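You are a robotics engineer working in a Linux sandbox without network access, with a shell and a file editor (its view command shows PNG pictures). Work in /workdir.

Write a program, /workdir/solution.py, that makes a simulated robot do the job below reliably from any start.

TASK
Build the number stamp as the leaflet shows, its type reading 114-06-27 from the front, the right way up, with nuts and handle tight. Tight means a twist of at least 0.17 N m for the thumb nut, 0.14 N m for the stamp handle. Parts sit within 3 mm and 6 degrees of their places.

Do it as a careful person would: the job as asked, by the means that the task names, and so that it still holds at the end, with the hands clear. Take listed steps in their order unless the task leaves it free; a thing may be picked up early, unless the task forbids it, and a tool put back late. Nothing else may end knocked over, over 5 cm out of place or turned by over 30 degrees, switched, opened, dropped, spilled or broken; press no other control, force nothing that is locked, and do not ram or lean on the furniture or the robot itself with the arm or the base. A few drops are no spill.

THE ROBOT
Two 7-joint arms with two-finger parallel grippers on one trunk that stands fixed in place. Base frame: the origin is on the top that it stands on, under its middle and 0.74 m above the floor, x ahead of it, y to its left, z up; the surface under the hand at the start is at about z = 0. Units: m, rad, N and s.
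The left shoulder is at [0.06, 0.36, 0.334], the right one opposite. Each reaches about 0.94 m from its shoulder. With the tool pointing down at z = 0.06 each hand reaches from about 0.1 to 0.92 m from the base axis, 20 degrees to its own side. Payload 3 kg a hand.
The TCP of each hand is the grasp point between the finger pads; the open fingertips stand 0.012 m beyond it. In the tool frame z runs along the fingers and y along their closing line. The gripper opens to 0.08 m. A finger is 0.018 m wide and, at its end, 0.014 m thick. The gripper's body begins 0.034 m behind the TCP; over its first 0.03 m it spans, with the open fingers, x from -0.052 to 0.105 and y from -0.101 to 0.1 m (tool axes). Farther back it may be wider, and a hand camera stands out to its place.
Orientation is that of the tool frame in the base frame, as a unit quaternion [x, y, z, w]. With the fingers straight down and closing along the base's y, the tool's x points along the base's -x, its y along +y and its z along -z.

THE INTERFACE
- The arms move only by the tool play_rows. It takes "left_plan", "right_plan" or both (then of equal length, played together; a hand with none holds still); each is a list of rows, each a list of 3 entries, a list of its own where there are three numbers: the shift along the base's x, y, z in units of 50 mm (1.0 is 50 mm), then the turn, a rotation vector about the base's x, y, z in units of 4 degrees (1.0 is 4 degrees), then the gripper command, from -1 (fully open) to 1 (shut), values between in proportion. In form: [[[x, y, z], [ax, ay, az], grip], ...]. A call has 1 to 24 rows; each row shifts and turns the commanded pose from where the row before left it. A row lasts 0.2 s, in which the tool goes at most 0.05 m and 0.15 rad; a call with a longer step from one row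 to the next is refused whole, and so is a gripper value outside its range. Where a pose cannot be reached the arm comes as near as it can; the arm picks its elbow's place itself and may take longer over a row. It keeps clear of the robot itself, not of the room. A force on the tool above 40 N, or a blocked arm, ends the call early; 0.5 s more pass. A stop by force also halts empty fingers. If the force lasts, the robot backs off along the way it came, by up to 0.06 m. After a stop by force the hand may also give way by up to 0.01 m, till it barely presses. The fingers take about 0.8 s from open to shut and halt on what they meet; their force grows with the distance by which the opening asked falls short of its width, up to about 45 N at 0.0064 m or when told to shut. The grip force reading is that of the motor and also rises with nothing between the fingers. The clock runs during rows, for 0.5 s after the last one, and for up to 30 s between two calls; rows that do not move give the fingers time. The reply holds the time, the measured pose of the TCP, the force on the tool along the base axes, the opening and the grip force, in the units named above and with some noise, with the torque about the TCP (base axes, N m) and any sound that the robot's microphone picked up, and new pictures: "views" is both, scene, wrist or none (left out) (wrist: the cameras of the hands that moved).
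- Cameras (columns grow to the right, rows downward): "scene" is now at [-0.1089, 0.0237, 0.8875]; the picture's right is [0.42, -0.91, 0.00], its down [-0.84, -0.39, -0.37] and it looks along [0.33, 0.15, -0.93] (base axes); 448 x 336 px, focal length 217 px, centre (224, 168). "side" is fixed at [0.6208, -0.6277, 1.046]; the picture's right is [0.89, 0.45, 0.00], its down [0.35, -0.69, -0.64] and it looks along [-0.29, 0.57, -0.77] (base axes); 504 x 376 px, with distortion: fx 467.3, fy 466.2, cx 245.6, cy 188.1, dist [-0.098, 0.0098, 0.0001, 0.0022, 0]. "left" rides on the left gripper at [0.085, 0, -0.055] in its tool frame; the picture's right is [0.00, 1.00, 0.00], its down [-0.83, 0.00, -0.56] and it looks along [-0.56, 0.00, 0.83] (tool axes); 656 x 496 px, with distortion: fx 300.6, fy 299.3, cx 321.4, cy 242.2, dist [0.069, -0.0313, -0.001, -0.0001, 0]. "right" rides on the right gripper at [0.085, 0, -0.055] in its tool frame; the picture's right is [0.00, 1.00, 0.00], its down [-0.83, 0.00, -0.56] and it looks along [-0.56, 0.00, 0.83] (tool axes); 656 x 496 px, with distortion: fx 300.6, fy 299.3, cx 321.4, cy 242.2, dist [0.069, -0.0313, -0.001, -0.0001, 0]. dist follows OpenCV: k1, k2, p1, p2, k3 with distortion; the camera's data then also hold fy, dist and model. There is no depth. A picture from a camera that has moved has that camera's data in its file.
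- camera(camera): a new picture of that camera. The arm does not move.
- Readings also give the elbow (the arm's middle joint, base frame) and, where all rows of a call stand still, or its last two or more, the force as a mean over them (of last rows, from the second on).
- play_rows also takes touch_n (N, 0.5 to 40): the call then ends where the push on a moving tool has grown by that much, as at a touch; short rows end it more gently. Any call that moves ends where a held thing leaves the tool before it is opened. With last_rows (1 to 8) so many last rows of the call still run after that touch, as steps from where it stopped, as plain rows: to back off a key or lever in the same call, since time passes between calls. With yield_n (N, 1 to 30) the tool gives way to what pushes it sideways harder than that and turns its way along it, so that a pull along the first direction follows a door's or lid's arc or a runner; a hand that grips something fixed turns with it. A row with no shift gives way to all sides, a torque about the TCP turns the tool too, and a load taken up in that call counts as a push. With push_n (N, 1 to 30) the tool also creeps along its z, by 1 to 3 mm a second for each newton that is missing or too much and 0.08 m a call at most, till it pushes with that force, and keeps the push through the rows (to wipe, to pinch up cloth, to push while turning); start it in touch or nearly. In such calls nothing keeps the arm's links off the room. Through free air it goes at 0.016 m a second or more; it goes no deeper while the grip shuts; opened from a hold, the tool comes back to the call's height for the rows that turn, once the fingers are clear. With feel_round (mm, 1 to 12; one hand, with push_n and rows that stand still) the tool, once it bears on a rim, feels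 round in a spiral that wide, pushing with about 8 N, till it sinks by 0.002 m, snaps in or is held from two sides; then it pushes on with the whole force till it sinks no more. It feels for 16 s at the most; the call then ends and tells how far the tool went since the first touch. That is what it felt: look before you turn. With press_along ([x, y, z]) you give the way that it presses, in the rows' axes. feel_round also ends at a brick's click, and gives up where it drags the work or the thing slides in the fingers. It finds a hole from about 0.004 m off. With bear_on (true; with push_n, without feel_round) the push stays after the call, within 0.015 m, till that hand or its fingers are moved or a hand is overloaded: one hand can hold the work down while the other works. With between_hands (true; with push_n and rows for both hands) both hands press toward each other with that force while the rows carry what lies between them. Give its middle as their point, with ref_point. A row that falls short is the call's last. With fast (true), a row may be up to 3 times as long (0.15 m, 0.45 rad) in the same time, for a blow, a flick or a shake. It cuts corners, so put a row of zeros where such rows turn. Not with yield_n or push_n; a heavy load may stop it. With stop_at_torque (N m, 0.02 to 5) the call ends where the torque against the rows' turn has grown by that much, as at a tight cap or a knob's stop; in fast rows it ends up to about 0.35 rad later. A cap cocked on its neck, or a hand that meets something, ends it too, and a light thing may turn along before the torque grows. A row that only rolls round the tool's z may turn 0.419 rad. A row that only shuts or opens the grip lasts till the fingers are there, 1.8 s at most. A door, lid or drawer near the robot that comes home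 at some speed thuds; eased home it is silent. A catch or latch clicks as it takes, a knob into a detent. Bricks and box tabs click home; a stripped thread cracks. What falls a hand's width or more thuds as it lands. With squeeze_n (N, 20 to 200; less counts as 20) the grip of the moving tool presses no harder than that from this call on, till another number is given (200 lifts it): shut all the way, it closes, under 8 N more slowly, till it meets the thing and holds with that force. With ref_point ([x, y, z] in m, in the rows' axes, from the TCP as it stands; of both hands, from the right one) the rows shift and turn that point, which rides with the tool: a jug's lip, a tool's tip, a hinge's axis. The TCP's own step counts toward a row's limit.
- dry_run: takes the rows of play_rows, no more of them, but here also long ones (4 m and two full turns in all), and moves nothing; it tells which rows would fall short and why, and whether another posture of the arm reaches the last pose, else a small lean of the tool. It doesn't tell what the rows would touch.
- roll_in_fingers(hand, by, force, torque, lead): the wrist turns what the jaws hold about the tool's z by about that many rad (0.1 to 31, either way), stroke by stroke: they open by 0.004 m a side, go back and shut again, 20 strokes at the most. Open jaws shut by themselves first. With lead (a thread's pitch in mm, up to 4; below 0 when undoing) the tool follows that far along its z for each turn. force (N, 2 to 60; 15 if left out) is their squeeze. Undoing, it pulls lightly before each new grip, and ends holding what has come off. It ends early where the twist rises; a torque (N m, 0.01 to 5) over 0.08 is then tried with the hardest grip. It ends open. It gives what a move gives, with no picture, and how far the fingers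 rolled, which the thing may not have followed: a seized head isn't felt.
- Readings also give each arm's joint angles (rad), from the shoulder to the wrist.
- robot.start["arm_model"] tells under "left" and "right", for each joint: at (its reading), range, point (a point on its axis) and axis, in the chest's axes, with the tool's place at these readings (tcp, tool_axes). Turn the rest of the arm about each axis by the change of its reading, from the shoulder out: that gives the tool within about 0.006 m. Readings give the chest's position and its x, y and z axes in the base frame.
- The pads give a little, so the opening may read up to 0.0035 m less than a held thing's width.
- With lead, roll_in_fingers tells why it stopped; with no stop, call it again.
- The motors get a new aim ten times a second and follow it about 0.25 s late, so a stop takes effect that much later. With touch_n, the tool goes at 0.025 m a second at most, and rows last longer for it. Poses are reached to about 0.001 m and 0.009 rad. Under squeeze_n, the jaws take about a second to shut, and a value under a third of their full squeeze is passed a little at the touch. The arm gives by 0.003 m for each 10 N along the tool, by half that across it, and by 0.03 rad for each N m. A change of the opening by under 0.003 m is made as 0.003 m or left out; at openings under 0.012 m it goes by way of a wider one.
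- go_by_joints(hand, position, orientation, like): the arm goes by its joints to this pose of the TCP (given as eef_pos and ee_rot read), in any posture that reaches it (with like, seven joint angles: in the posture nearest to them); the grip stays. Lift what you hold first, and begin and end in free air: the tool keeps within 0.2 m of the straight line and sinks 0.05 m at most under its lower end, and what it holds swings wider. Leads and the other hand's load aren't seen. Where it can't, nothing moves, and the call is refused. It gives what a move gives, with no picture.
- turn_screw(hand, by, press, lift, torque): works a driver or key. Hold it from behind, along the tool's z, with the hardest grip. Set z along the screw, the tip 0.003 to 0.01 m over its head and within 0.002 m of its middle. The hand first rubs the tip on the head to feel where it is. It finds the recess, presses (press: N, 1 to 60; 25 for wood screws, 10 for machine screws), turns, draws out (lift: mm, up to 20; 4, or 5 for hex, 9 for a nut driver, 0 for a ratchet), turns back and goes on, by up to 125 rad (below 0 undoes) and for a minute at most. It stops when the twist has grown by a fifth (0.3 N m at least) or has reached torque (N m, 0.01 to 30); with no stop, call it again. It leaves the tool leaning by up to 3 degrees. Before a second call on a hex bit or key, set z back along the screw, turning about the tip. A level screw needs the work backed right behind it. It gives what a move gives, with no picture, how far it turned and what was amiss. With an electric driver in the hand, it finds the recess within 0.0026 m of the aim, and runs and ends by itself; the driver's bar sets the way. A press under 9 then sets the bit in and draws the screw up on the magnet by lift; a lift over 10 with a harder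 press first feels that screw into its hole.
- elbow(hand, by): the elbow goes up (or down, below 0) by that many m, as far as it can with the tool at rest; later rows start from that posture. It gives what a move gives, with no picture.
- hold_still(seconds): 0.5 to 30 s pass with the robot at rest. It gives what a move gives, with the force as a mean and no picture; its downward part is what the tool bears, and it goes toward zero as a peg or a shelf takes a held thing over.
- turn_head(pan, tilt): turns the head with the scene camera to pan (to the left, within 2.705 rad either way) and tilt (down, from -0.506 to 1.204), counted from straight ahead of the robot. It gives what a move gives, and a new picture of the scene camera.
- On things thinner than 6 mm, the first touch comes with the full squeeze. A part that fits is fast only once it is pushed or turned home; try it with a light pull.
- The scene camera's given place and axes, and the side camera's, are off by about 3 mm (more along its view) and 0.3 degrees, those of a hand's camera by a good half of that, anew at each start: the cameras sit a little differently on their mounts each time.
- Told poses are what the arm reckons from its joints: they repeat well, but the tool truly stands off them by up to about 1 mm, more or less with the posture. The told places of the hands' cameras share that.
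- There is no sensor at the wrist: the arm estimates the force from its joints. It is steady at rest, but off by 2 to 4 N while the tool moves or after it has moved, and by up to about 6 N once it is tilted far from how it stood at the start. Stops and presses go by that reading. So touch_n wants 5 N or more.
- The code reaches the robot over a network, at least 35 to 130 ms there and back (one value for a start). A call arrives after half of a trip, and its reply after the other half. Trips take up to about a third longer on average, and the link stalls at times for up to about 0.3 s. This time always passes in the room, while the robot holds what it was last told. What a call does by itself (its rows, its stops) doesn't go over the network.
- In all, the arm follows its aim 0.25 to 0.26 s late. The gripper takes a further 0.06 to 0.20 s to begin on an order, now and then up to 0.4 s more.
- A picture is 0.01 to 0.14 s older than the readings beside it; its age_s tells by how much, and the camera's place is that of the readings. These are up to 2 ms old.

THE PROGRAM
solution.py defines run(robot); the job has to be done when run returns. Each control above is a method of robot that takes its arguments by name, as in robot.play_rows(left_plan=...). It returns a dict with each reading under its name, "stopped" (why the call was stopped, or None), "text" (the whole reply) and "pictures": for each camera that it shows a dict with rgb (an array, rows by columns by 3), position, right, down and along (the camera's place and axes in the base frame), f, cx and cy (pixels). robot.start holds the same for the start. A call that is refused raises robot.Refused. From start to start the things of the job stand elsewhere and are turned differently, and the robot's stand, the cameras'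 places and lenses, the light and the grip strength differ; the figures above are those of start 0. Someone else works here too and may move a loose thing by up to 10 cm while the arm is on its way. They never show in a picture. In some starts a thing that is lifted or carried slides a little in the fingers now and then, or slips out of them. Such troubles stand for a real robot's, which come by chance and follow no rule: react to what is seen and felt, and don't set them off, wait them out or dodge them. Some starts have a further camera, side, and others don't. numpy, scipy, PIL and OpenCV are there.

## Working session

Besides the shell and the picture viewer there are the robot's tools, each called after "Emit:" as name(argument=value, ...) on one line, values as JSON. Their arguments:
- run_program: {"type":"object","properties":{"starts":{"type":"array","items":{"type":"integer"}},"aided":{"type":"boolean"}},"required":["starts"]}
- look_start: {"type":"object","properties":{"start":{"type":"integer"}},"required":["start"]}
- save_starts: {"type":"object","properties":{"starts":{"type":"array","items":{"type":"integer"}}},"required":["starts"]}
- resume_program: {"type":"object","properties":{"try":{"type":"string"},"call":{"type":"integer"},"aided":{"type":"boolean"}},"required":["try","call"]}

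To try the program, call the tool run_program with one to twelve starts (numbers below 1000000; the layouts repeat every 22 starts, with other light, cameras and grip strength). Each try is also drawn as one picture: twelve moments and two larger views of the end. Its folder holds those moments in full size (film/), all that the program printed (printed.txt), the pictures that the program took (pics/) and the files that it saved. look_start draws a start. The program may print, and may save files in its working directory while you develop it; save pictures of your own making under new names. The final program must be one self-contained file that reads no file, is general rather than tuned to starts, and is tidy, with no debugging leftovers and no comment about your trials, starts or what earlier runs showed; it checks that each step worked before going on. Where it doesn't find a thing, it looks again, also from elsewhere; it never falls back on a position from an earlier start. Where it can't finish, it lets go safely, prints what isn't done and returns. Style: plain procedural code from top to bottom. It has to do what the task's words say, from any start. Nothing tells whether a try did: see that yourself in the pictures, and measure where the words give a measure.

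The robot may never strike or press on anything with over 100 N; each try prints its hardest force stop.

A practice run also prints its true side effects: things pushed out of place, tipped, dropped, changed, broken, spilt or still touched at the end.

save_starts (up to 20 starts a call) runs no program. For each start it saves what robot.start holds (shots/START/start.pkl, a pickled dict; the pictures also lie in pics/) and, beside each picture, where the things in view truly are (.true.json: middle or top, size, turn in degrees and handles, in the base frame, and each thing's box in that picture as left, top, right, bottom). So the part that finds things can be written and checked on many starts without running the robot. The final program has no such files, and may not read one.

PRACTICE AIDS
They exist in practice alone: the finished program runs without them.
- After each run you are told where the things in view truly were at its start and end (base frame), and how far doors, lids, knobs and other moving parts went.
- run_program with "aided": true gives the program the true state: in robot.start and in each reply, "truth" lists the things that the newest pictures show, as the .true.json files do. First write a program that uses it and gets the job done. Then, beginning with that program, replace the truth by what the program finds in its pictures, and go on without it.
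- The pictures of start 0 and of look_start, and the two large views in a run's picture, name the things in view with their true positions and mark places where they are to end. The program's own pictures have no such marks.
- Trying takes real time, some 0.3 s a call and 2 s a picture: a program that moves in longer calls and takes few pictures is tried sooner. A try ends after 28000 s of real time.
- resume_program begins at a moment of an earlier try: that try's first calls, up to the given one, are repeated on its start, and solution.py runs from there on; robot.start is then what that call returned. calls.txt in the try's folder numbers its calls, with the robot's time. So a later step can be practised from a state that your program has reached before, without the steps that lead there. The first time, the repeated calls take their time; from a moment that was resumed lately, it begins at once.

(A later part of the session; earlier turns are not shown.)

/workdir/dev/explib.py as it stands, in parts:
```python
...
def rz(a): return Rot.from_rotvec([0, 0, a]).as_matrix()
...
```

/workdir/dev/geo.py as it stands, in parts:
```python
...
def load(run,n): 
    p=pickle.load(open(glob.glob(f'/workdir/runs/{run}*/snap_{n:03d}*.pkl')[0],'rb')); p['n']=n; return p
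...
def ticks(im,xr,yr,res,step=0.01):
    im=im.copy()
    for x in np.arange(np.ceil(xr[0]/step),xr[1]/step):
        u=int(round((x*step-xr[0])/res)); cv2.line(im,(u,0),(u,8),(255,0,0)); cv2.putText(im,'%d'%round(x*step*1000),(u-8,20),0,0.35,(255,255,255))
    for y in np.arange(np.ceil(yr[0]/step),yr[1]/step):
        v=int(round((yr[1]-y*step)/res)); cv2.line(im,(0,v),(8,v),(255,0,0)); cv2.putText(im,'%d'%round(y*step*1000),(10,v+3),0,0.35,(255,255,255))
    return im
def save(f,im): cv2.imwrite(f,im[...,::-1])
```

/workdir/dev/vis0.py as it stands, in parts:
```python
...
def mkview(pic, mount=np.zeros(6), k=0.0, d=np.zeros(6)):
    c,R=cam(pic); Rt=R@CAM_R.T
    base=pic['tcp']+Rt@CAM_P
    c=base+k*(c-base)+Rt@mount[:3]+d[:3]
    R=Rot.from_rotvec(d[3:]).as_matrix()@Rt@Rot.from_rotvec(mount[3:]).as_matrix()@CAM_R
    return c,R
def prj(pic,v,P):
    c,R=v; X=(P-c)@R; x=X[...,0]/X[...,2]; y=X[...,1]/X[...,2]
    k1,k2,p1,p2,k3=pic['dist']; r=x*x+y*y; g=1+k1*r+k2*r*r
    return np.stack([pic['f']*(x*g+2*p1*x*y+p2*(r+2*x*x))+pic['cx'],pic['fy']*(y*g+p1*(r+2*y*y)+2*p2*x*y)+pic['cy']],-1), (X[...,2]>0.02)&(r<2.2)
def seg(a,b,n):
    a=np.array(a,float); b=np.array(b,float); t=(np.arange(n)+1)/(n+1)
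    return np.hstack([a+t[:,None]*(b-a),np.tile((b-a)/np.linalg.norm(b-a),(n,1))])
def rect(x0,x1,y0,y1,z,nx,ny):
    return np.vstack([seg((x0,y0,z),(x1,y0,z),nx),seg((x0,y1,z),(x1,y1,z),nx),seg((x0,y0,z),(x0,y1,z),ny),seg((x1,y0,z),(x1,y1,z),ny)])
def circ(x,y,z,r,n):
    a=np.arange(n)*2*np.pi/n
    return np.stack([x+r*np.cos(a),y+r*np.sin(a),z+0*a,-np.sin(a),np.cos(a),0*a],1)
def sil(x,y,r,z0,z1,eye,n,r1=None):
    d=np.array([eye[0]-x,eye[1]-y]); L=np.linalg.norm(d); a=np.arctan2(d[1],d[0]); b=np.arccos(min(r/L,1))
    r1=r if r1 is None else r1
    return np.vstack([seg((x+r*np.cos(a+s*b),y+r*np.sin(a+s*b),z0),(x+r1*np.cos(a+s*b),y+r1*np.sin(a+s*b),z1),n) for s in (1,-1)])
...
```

View /tmp/a.png

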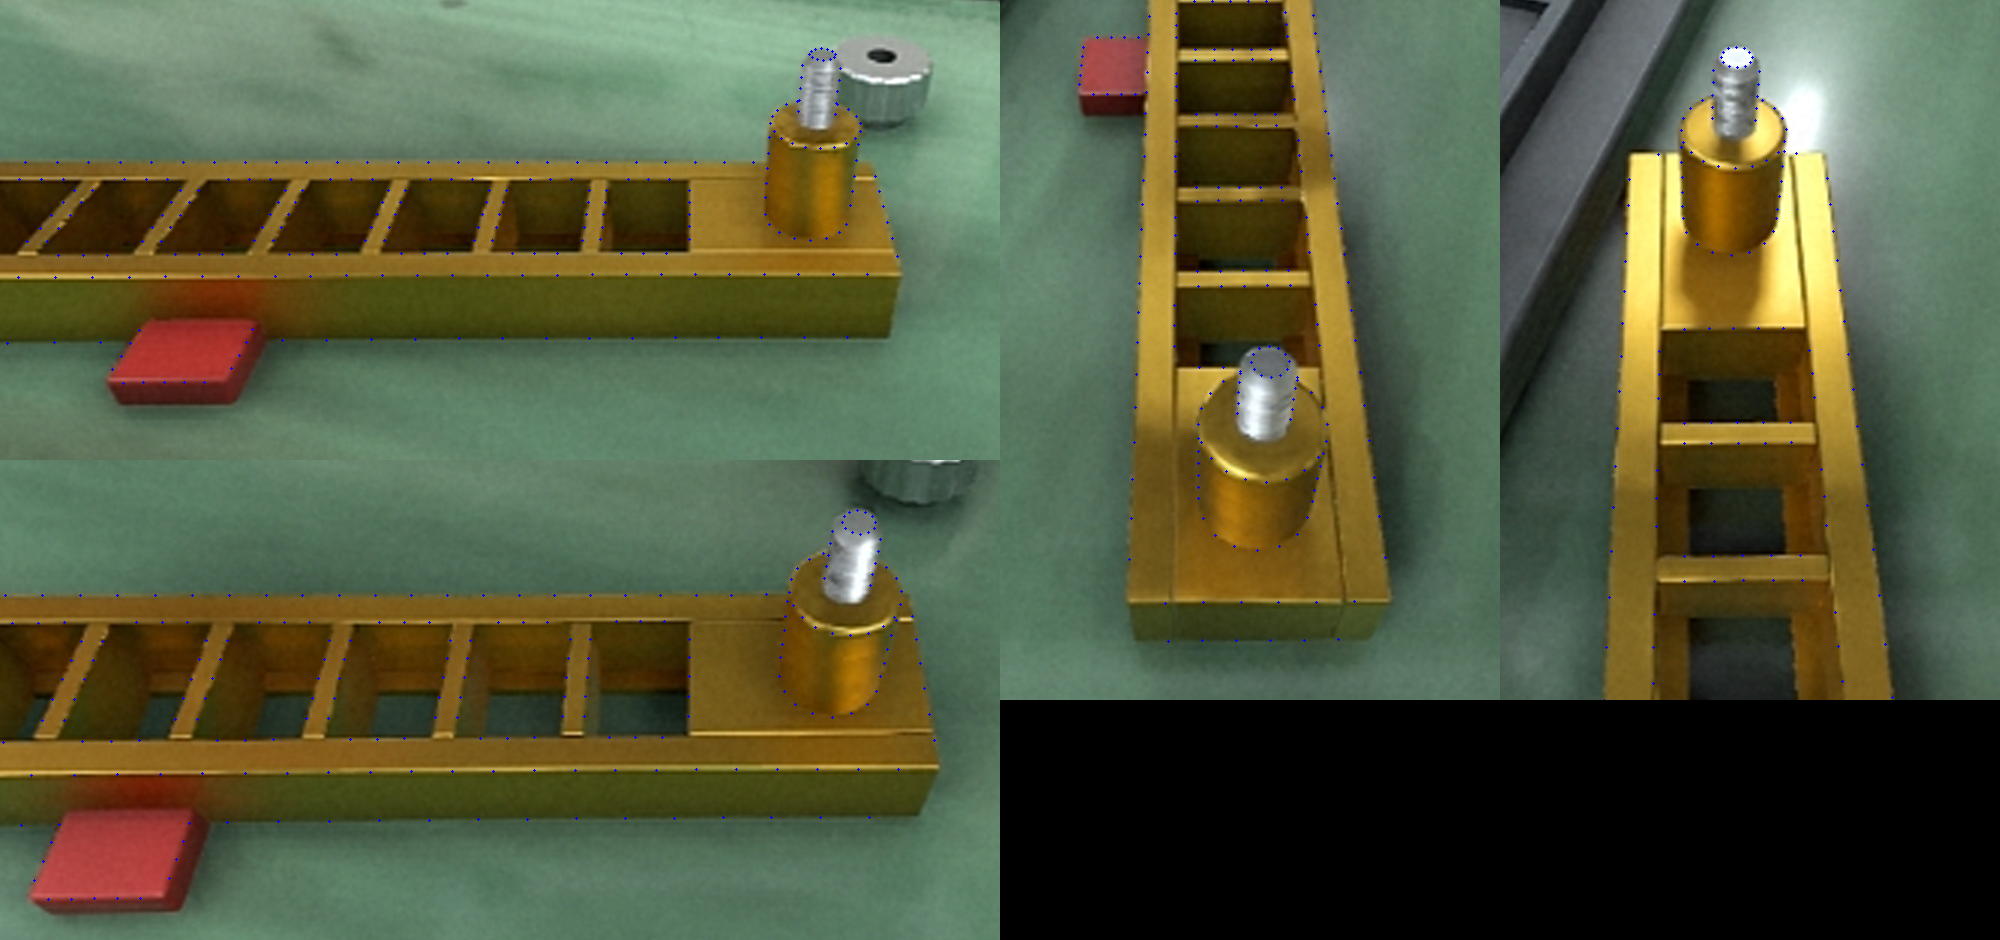

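View /tmp/b.png

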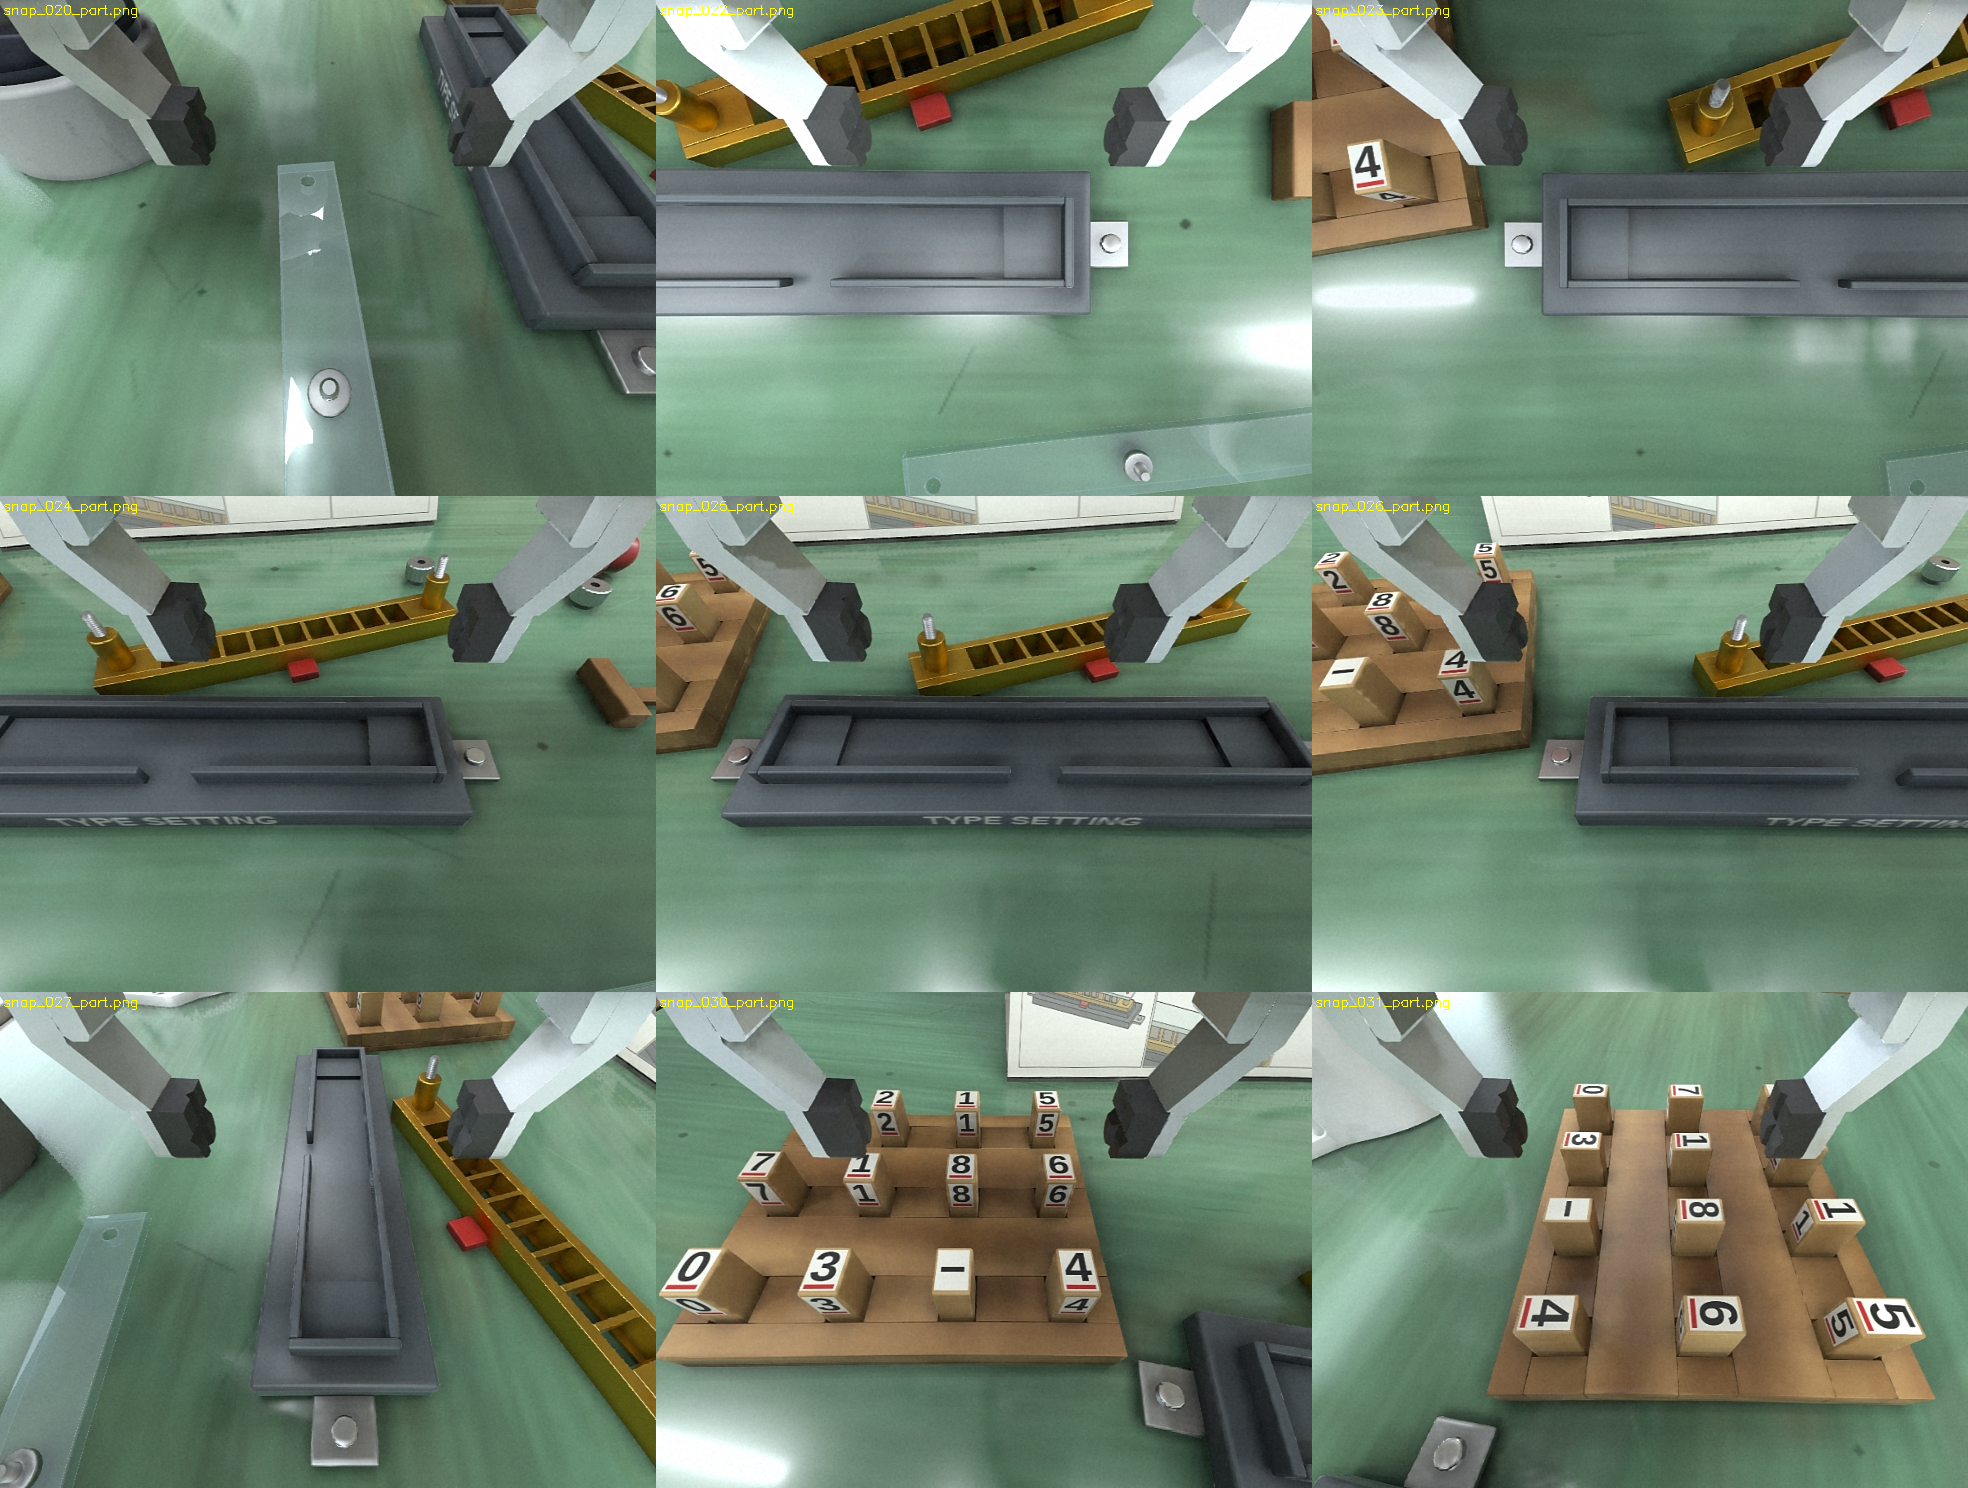

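```bash
cd /workdir/dev; cat >> vis0.py <<'EOF'
def jig_model(D,eye):
    L,W,H,ol,ow,il,iw,wh,nw,pl,ph,tl,tw,th=[D[k] for k in 'L W H ol ow il iw wh nw pl ph tl tw th'.split()]
    E=[rect(-L/2,L/2,-W/2,W/2,H,40,12),rect(-L/2,L/2,-W/2,W/2,0,30,8)]
    for l,w in ((ol/2,ow/2),(il/2,iw/2)):
        for z in (wh,H):
            E+=[seg((-l,w,z),(l,w,z),40),seg((-l,-w,z),(-nw/2,-w,z),18),seg((l,-w,z),(nw/2,-w,z),18),seg((l,-w,z),(l,w,z),8),seg((-l,-w,z),(-l,w,z),8)]
    for s in (1,-1):
        E+=[seg((s*pl,-iw/2,ph),(s*pl,iw/2,ph),8),seg((s*nw/2,-iw/2,wh),(s*nw/2,-ow/2,wh),2)]
        E+=[seg((s*tl,-tw/2,th),(s*tl,tw/2,th),6),seg((s*tl,-tw/2,th),(s*L/2,-tw/2,th),6),seg((s*tl,tw/2,th),(s*L/2,tw/2,th),6)]
    bx=[(-L/2,L/2,-W/2,W/2,0,H),(-ol/2,ol/2,iw/2,ow/2,H,wh),(-ol/2,-nw/2,-ow/2,-iw/2,H,wh),(nw/2,ol/2,-ow/2,-iw/2,H,wh),(il/2,ol/2,-ow/2,ow/2,H,wh),(-ol/2,-il/2,-ow/2,ow/2,H,wh),(pl,il/2,-iw/2,iw/2,H,ph),(-il/2,-pl,-iw/2,iw/2,H,ph)]
    return np.vstack(E),bx,[]
def cover_model(D,eye):
    L,W,H,hx,hr,fr,fh,sr,sh=[D[k] for k in 'L W H hx hr fr fh sr sh'.split()]
    E=[rect(-L/2,L/2,-W/2,W/2,H,60,8),rect(-L/2,L/2,-W/2,W/2,0,60,8),circ(hx,0,H,hr,16),circ(-hx,0,H,hr,16),circ(0,0,fh,fr,24),circ(0,0,sh,D['sr2'],12),sil(0,0,sr,fh,sh,eye,4)]
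    return np.vstack(E),[(-L/2,L/2,-W/2,W/2,0,H)],[(0,0,sr,fh,sh)]
def nut_model(D,eye):
    E=[circ(0,0,D['H'],D['r'],40),circ(0,0,D['H'],D['hr'],16),sil(0,0,D['r'],D['b'],D['H'],eye,5),circ(0,0,D['b'],D['r'],40),circ(0,0,0,D['r0'],30)]
    return np.vstack(E),[],[(0,0,D['r'],D['b'],D['H']),(0,0,D['r0'],0,D['b'])]
def rack_model(D,eye):
    E=[];bx=[]
    for i in range(4):
        for j in range(3):
            x=(i-1.5)*D['px']; y=(j-1)*D['py']; w,d,H=D['w']/2,D['d']/2,D['H']
            E+=[rect(x-w,x+w,y-d,y+d,H,3,4)]+[seg((x+a*w,y+b*d,16),(x+a*w,y+b*d,H),4) for a in (1,-1) for b in (1,-1)]
            bx+=[(x-w,x+w,y-d,y+d,5,H)]
    return np.vstack(E),bx,[]
EOF
cat > t4.py <<'EOF'
exec(open('vis0.py').read())
import sys
m=np.array([0.5223,-0.6155,1.6449,3.0944,-4.7301,-1.015])/1000
P=lambda ns:[load('007',n) for n in ns]
T=(np.array([0.24,0.0,0]),rz(-np.pi/2)); 
def orth(n,T,z,xr,yr,res):
    pic=load('007',n); xs=np.arange(*xr,res); ys=np.arange(yr[1],yr[0],-res)
    X,Y=np.meshgrid(xs,ys); Pp=np.stack([X,Y,0*X+z],-1)@T[1].T+T[0]
    uv=prj(pic,mkview(pic,m),Pp)[0].astype(np.float32)
    return ticks(cv2.remap(pic['rgb'],uv[...,0],uv[...,1],cv2.INTER_CUBIC),xr,yr,res)
xr=(-0.2,0.16); yr=(-0.045,0.045)
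save('/tmp/a.png',np.vstack([orth(21,T,0.012,xr,yr,0.0002),orth(25,T,0.012,xr,yr,0.0002),orth(25,T,0.02,xr,yr,0.0002)]))
EOF
python3 t4.py
```

```text
(no output)
```

View /tmp/a.png

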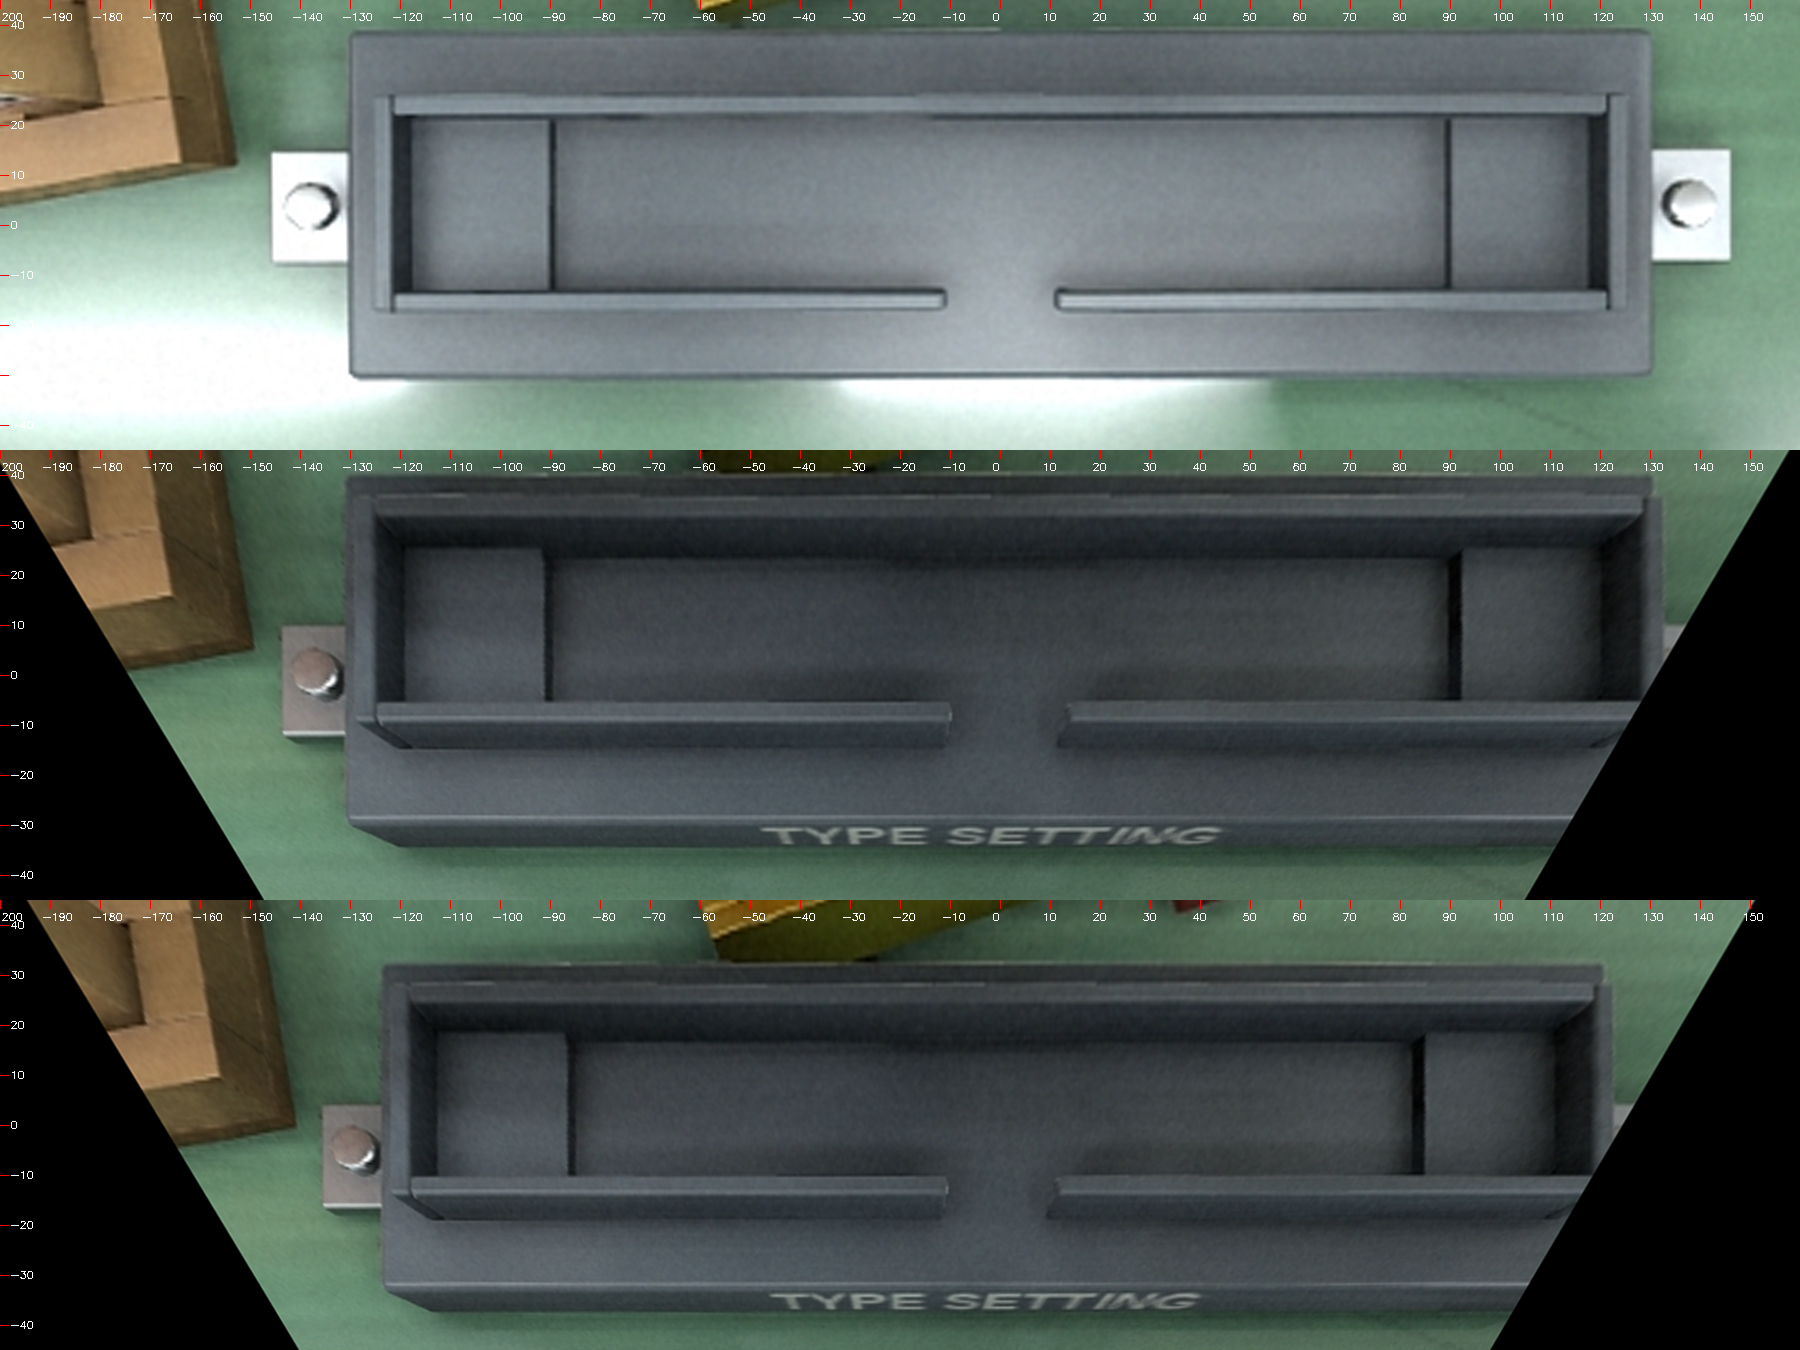

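```bash
cd /workdir; ls; ls dev runs; cat dev/explib.py; cat dev/kin1.py
```

```text
dev
pics
runs
shots
solution.py
start0
dev:
e1.py
e2.py
e3.py
e4.py
explib.py
fitcol.py
geo.py
kin0.py
kin1.py
mont.py
t1.py
t2.py
t3.py
t4.py
vis0.py

runs:
003_start3
004_start8
005_start3
006_start20
007_start10
import numpy as np, cv2, pickle, json
from scipy.spatial.transform import Rotation as Rot
S = {}
DOWN = np.diag([-1.0, 1.0, -1.0])
CAM_P = np.array([0.085, 0, -0.055])
CAM_R = np.array([[0, 1, 0], [-0.8264, 0, -0.5632], [-0.5632, 0, 0.8264]]).T
def rz(a): return Rot.from_rotvec([0, 0, a]).as_matrix()
def ry(a): return Rot.from_rotvec([0, a, 0]).as_matrix()
def rx(a): return Rot.from_rotvec([a, 0, 0]).as_matrix()
def init(robot):
    S['robot'] = robot; S['r'] = robot.start; S['grip'] = {'left': -1.0, 'right': -1.0}; S['n'] = 0
def pose(h):
    r = S['r']; return np.array(r[h + '_eef_pos'], float), Rot.from_quat(r[h + '_ee_rot']).as_matrix()
def play(h, rows, **kw):
    r = S['robot'].play_rows(**{h + '_plan': rows}, **kw); S['r'] = r
    if r['stopped']: print('STOPPED', r['stopped'])
    return r
def move(h, p, Rm=None, step=0.045, turn=0.14, grip=None, **kw):
    p0, R0 = pose(h)
    if Rm is None: Rm = R0
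    if grip is not None: S['grip'][h] = grip
    d = np.array(p) - p0; w = Rot.from_matrix(Rm @ R0.T).as_rotvec()
    n = int(max(1, np.ceil(np.linalg.norm(d) / step), np.ceil(np.linalg.norm(w) / turn)))
    rows = [[list(d / n / 0.05), list(w / n / np.radians(4)), S['grip'][h]]] * n
    for i in range(0, n, 24):
        r = play(h, rows[i:i + 24], **kw)
        if r['stopped']: break
    return r
def snap(h, name):
    r = S['robot'].camera(camera=h)
    pic = dict(r['pictures'][h])
    if h != 'scene' and h != 'side':
        pic['tcp'], pic['R'] = pose(h)
    pic['truth'] = r.get('truth')
    S['n'] += 1
    pickle.dump(pic, open(f"snap_{S['n']:03d}_{name}.pkl", 'wb'))
    cv2.imwrite(f"snap_{S['n']:03d}_{name}.png", pic['rgb'][::-1, ::-1, ::-1] if 'tcp' in pic else pic['rgb'][..., ::-1])
    return pic
def view(h, target, dist, yaw=0.0, pitch=0.0):
    """pitch: tool tilt; 0.598 makes the camera look straight down"""
    Rm = rz(yaw) @ ry(pitch) @ DOWN
    along = Rm @ CAM_R[:, 2]
    c = np.array(target) - dist * along
    return c - Rm @ CAM_P, Rm
SIGN = {'left': -1.0, 'right': 1.0}
SHOULDER = {'left': np.array([0.06, 0.36, 0.334]), 'right': np.array([0.06, -0.36, 0.334])}
Q_LO = np.array([-2.862, -1.728, -2.862, 0.105, -2.862, -0.576, -3.648])
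Q_HI = np.array([2.862, 1.728, 2.862, 3.037, 2.862, 3.124, 2.077])
UPPER, ELBOW, FORE, WRIST, TOOL = 0.316, 0.0825, 0.384, 0.088, 0.207

def spin(axis, angles):
    c, s = np.cos(angles), np.sin(angles)
    i, j = [(1, 2), (2, 0), (0, 1)][axis]
    M = np.zeros(np.shape(angles) + (3, 3))
    M[..., axis, axis] = 1
    M[..., i, i] = M[..., j, j] = c
    M[..., j, i], M[..., i, j] = s, -s
    return M

def link_frames(hand, Q):
    Q = np.atleast_2d(Q); s = SIGN[hand]
    steps = [(0, 0, 0), (0, 0, 0), (0, 0, UPPER), (ELBOW, 0, 0), (-ELBOW, 0, FORE), (0, 0, 0), (-WRIST, 0, TOOL)]
    R = np.broadcast_to(np.eye(3), (len(Q), 3, 3)); p = np.broadcast_to(SHOULDER[hand], (len(Q), 3))
    out = []
    for k, step in enumerate(steps):
        p = p + R @ np.array(step, float)
        R = R @ (spin(1, Q[:, k]) if k % 2 else spin(2, s * Q[:, k]))
        out.append((p, R))
    return out

def postures(hand, p, R, count=144):
    s = SIGN[hand]
    q7 = np.linspace(Q_LO[6], Q_HI[6], count)
    R6 = R @ spin(2, -s * q7)
    v = p - R6 @ np.array([-WRIST, 0, TOOL]) - SHOULDER[hand]
    d = np.linalg.norm(v, axis=1)
    la, lb = np.hypot(UPPER, ELBOW), np.hypot(FORE, ELBOW)
    with np.errstate(invalid='ignore'):
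        q4 = np.arccos((d * d - la * la - lb * lb) / (2 * la * lb)) + np.arctan2(ELBOW, UPPER) + np.arctan2(ELBOW, FORE)
        u = np.einsum('nji,j->ni', spin(1, q4), [ELBOW, 0, UPPER]) + [-ELBOW, 0, FORE]
        w = np.einsum('nji,nj->ni', R6, v)
        half = np.arccos(u[:, 2] / np.hypot(w[:, 0], w[:, 2]))
    found = []
    for side in (1, -1):
        q6 = (-np.arctan2(w[:, 0], w[:, 2]) + side * half + 1.5) % (2 * np.pi) - 1.5
        w5 = np.einsum('nij,nj->ni', spin(1, q6), w)
        q5 = np.arctan2(-w5[:, 1] * np.sign(u[:, 0]), w5[:, 0] * np.sign(u[:, 0]))
        R3 = R6 @ spin(1, -q6) @ spin(2, -q5) @ spin(1, -q4)
        for flip in (1, -1):
            q1 = np.arctan2(flip * R3[:, 1, 2], flip * R3[:, 0, 2])
            q2 = flip * np.arccos(np.clip(R3[:, 2, 2], -1, 1))
            q3 = np.arctan2(flip * R3[:, 2, 1], -flip * R3[:, 2, 0])
            found.append(np.stack([s * q1, q2, s * q3, q4, s * q5, q6, q7], 1))
    Q = np.concatenate(found)
    return Q[np.all((Q > Q_LO) & (Q < Q_HI), axis=1)]
```

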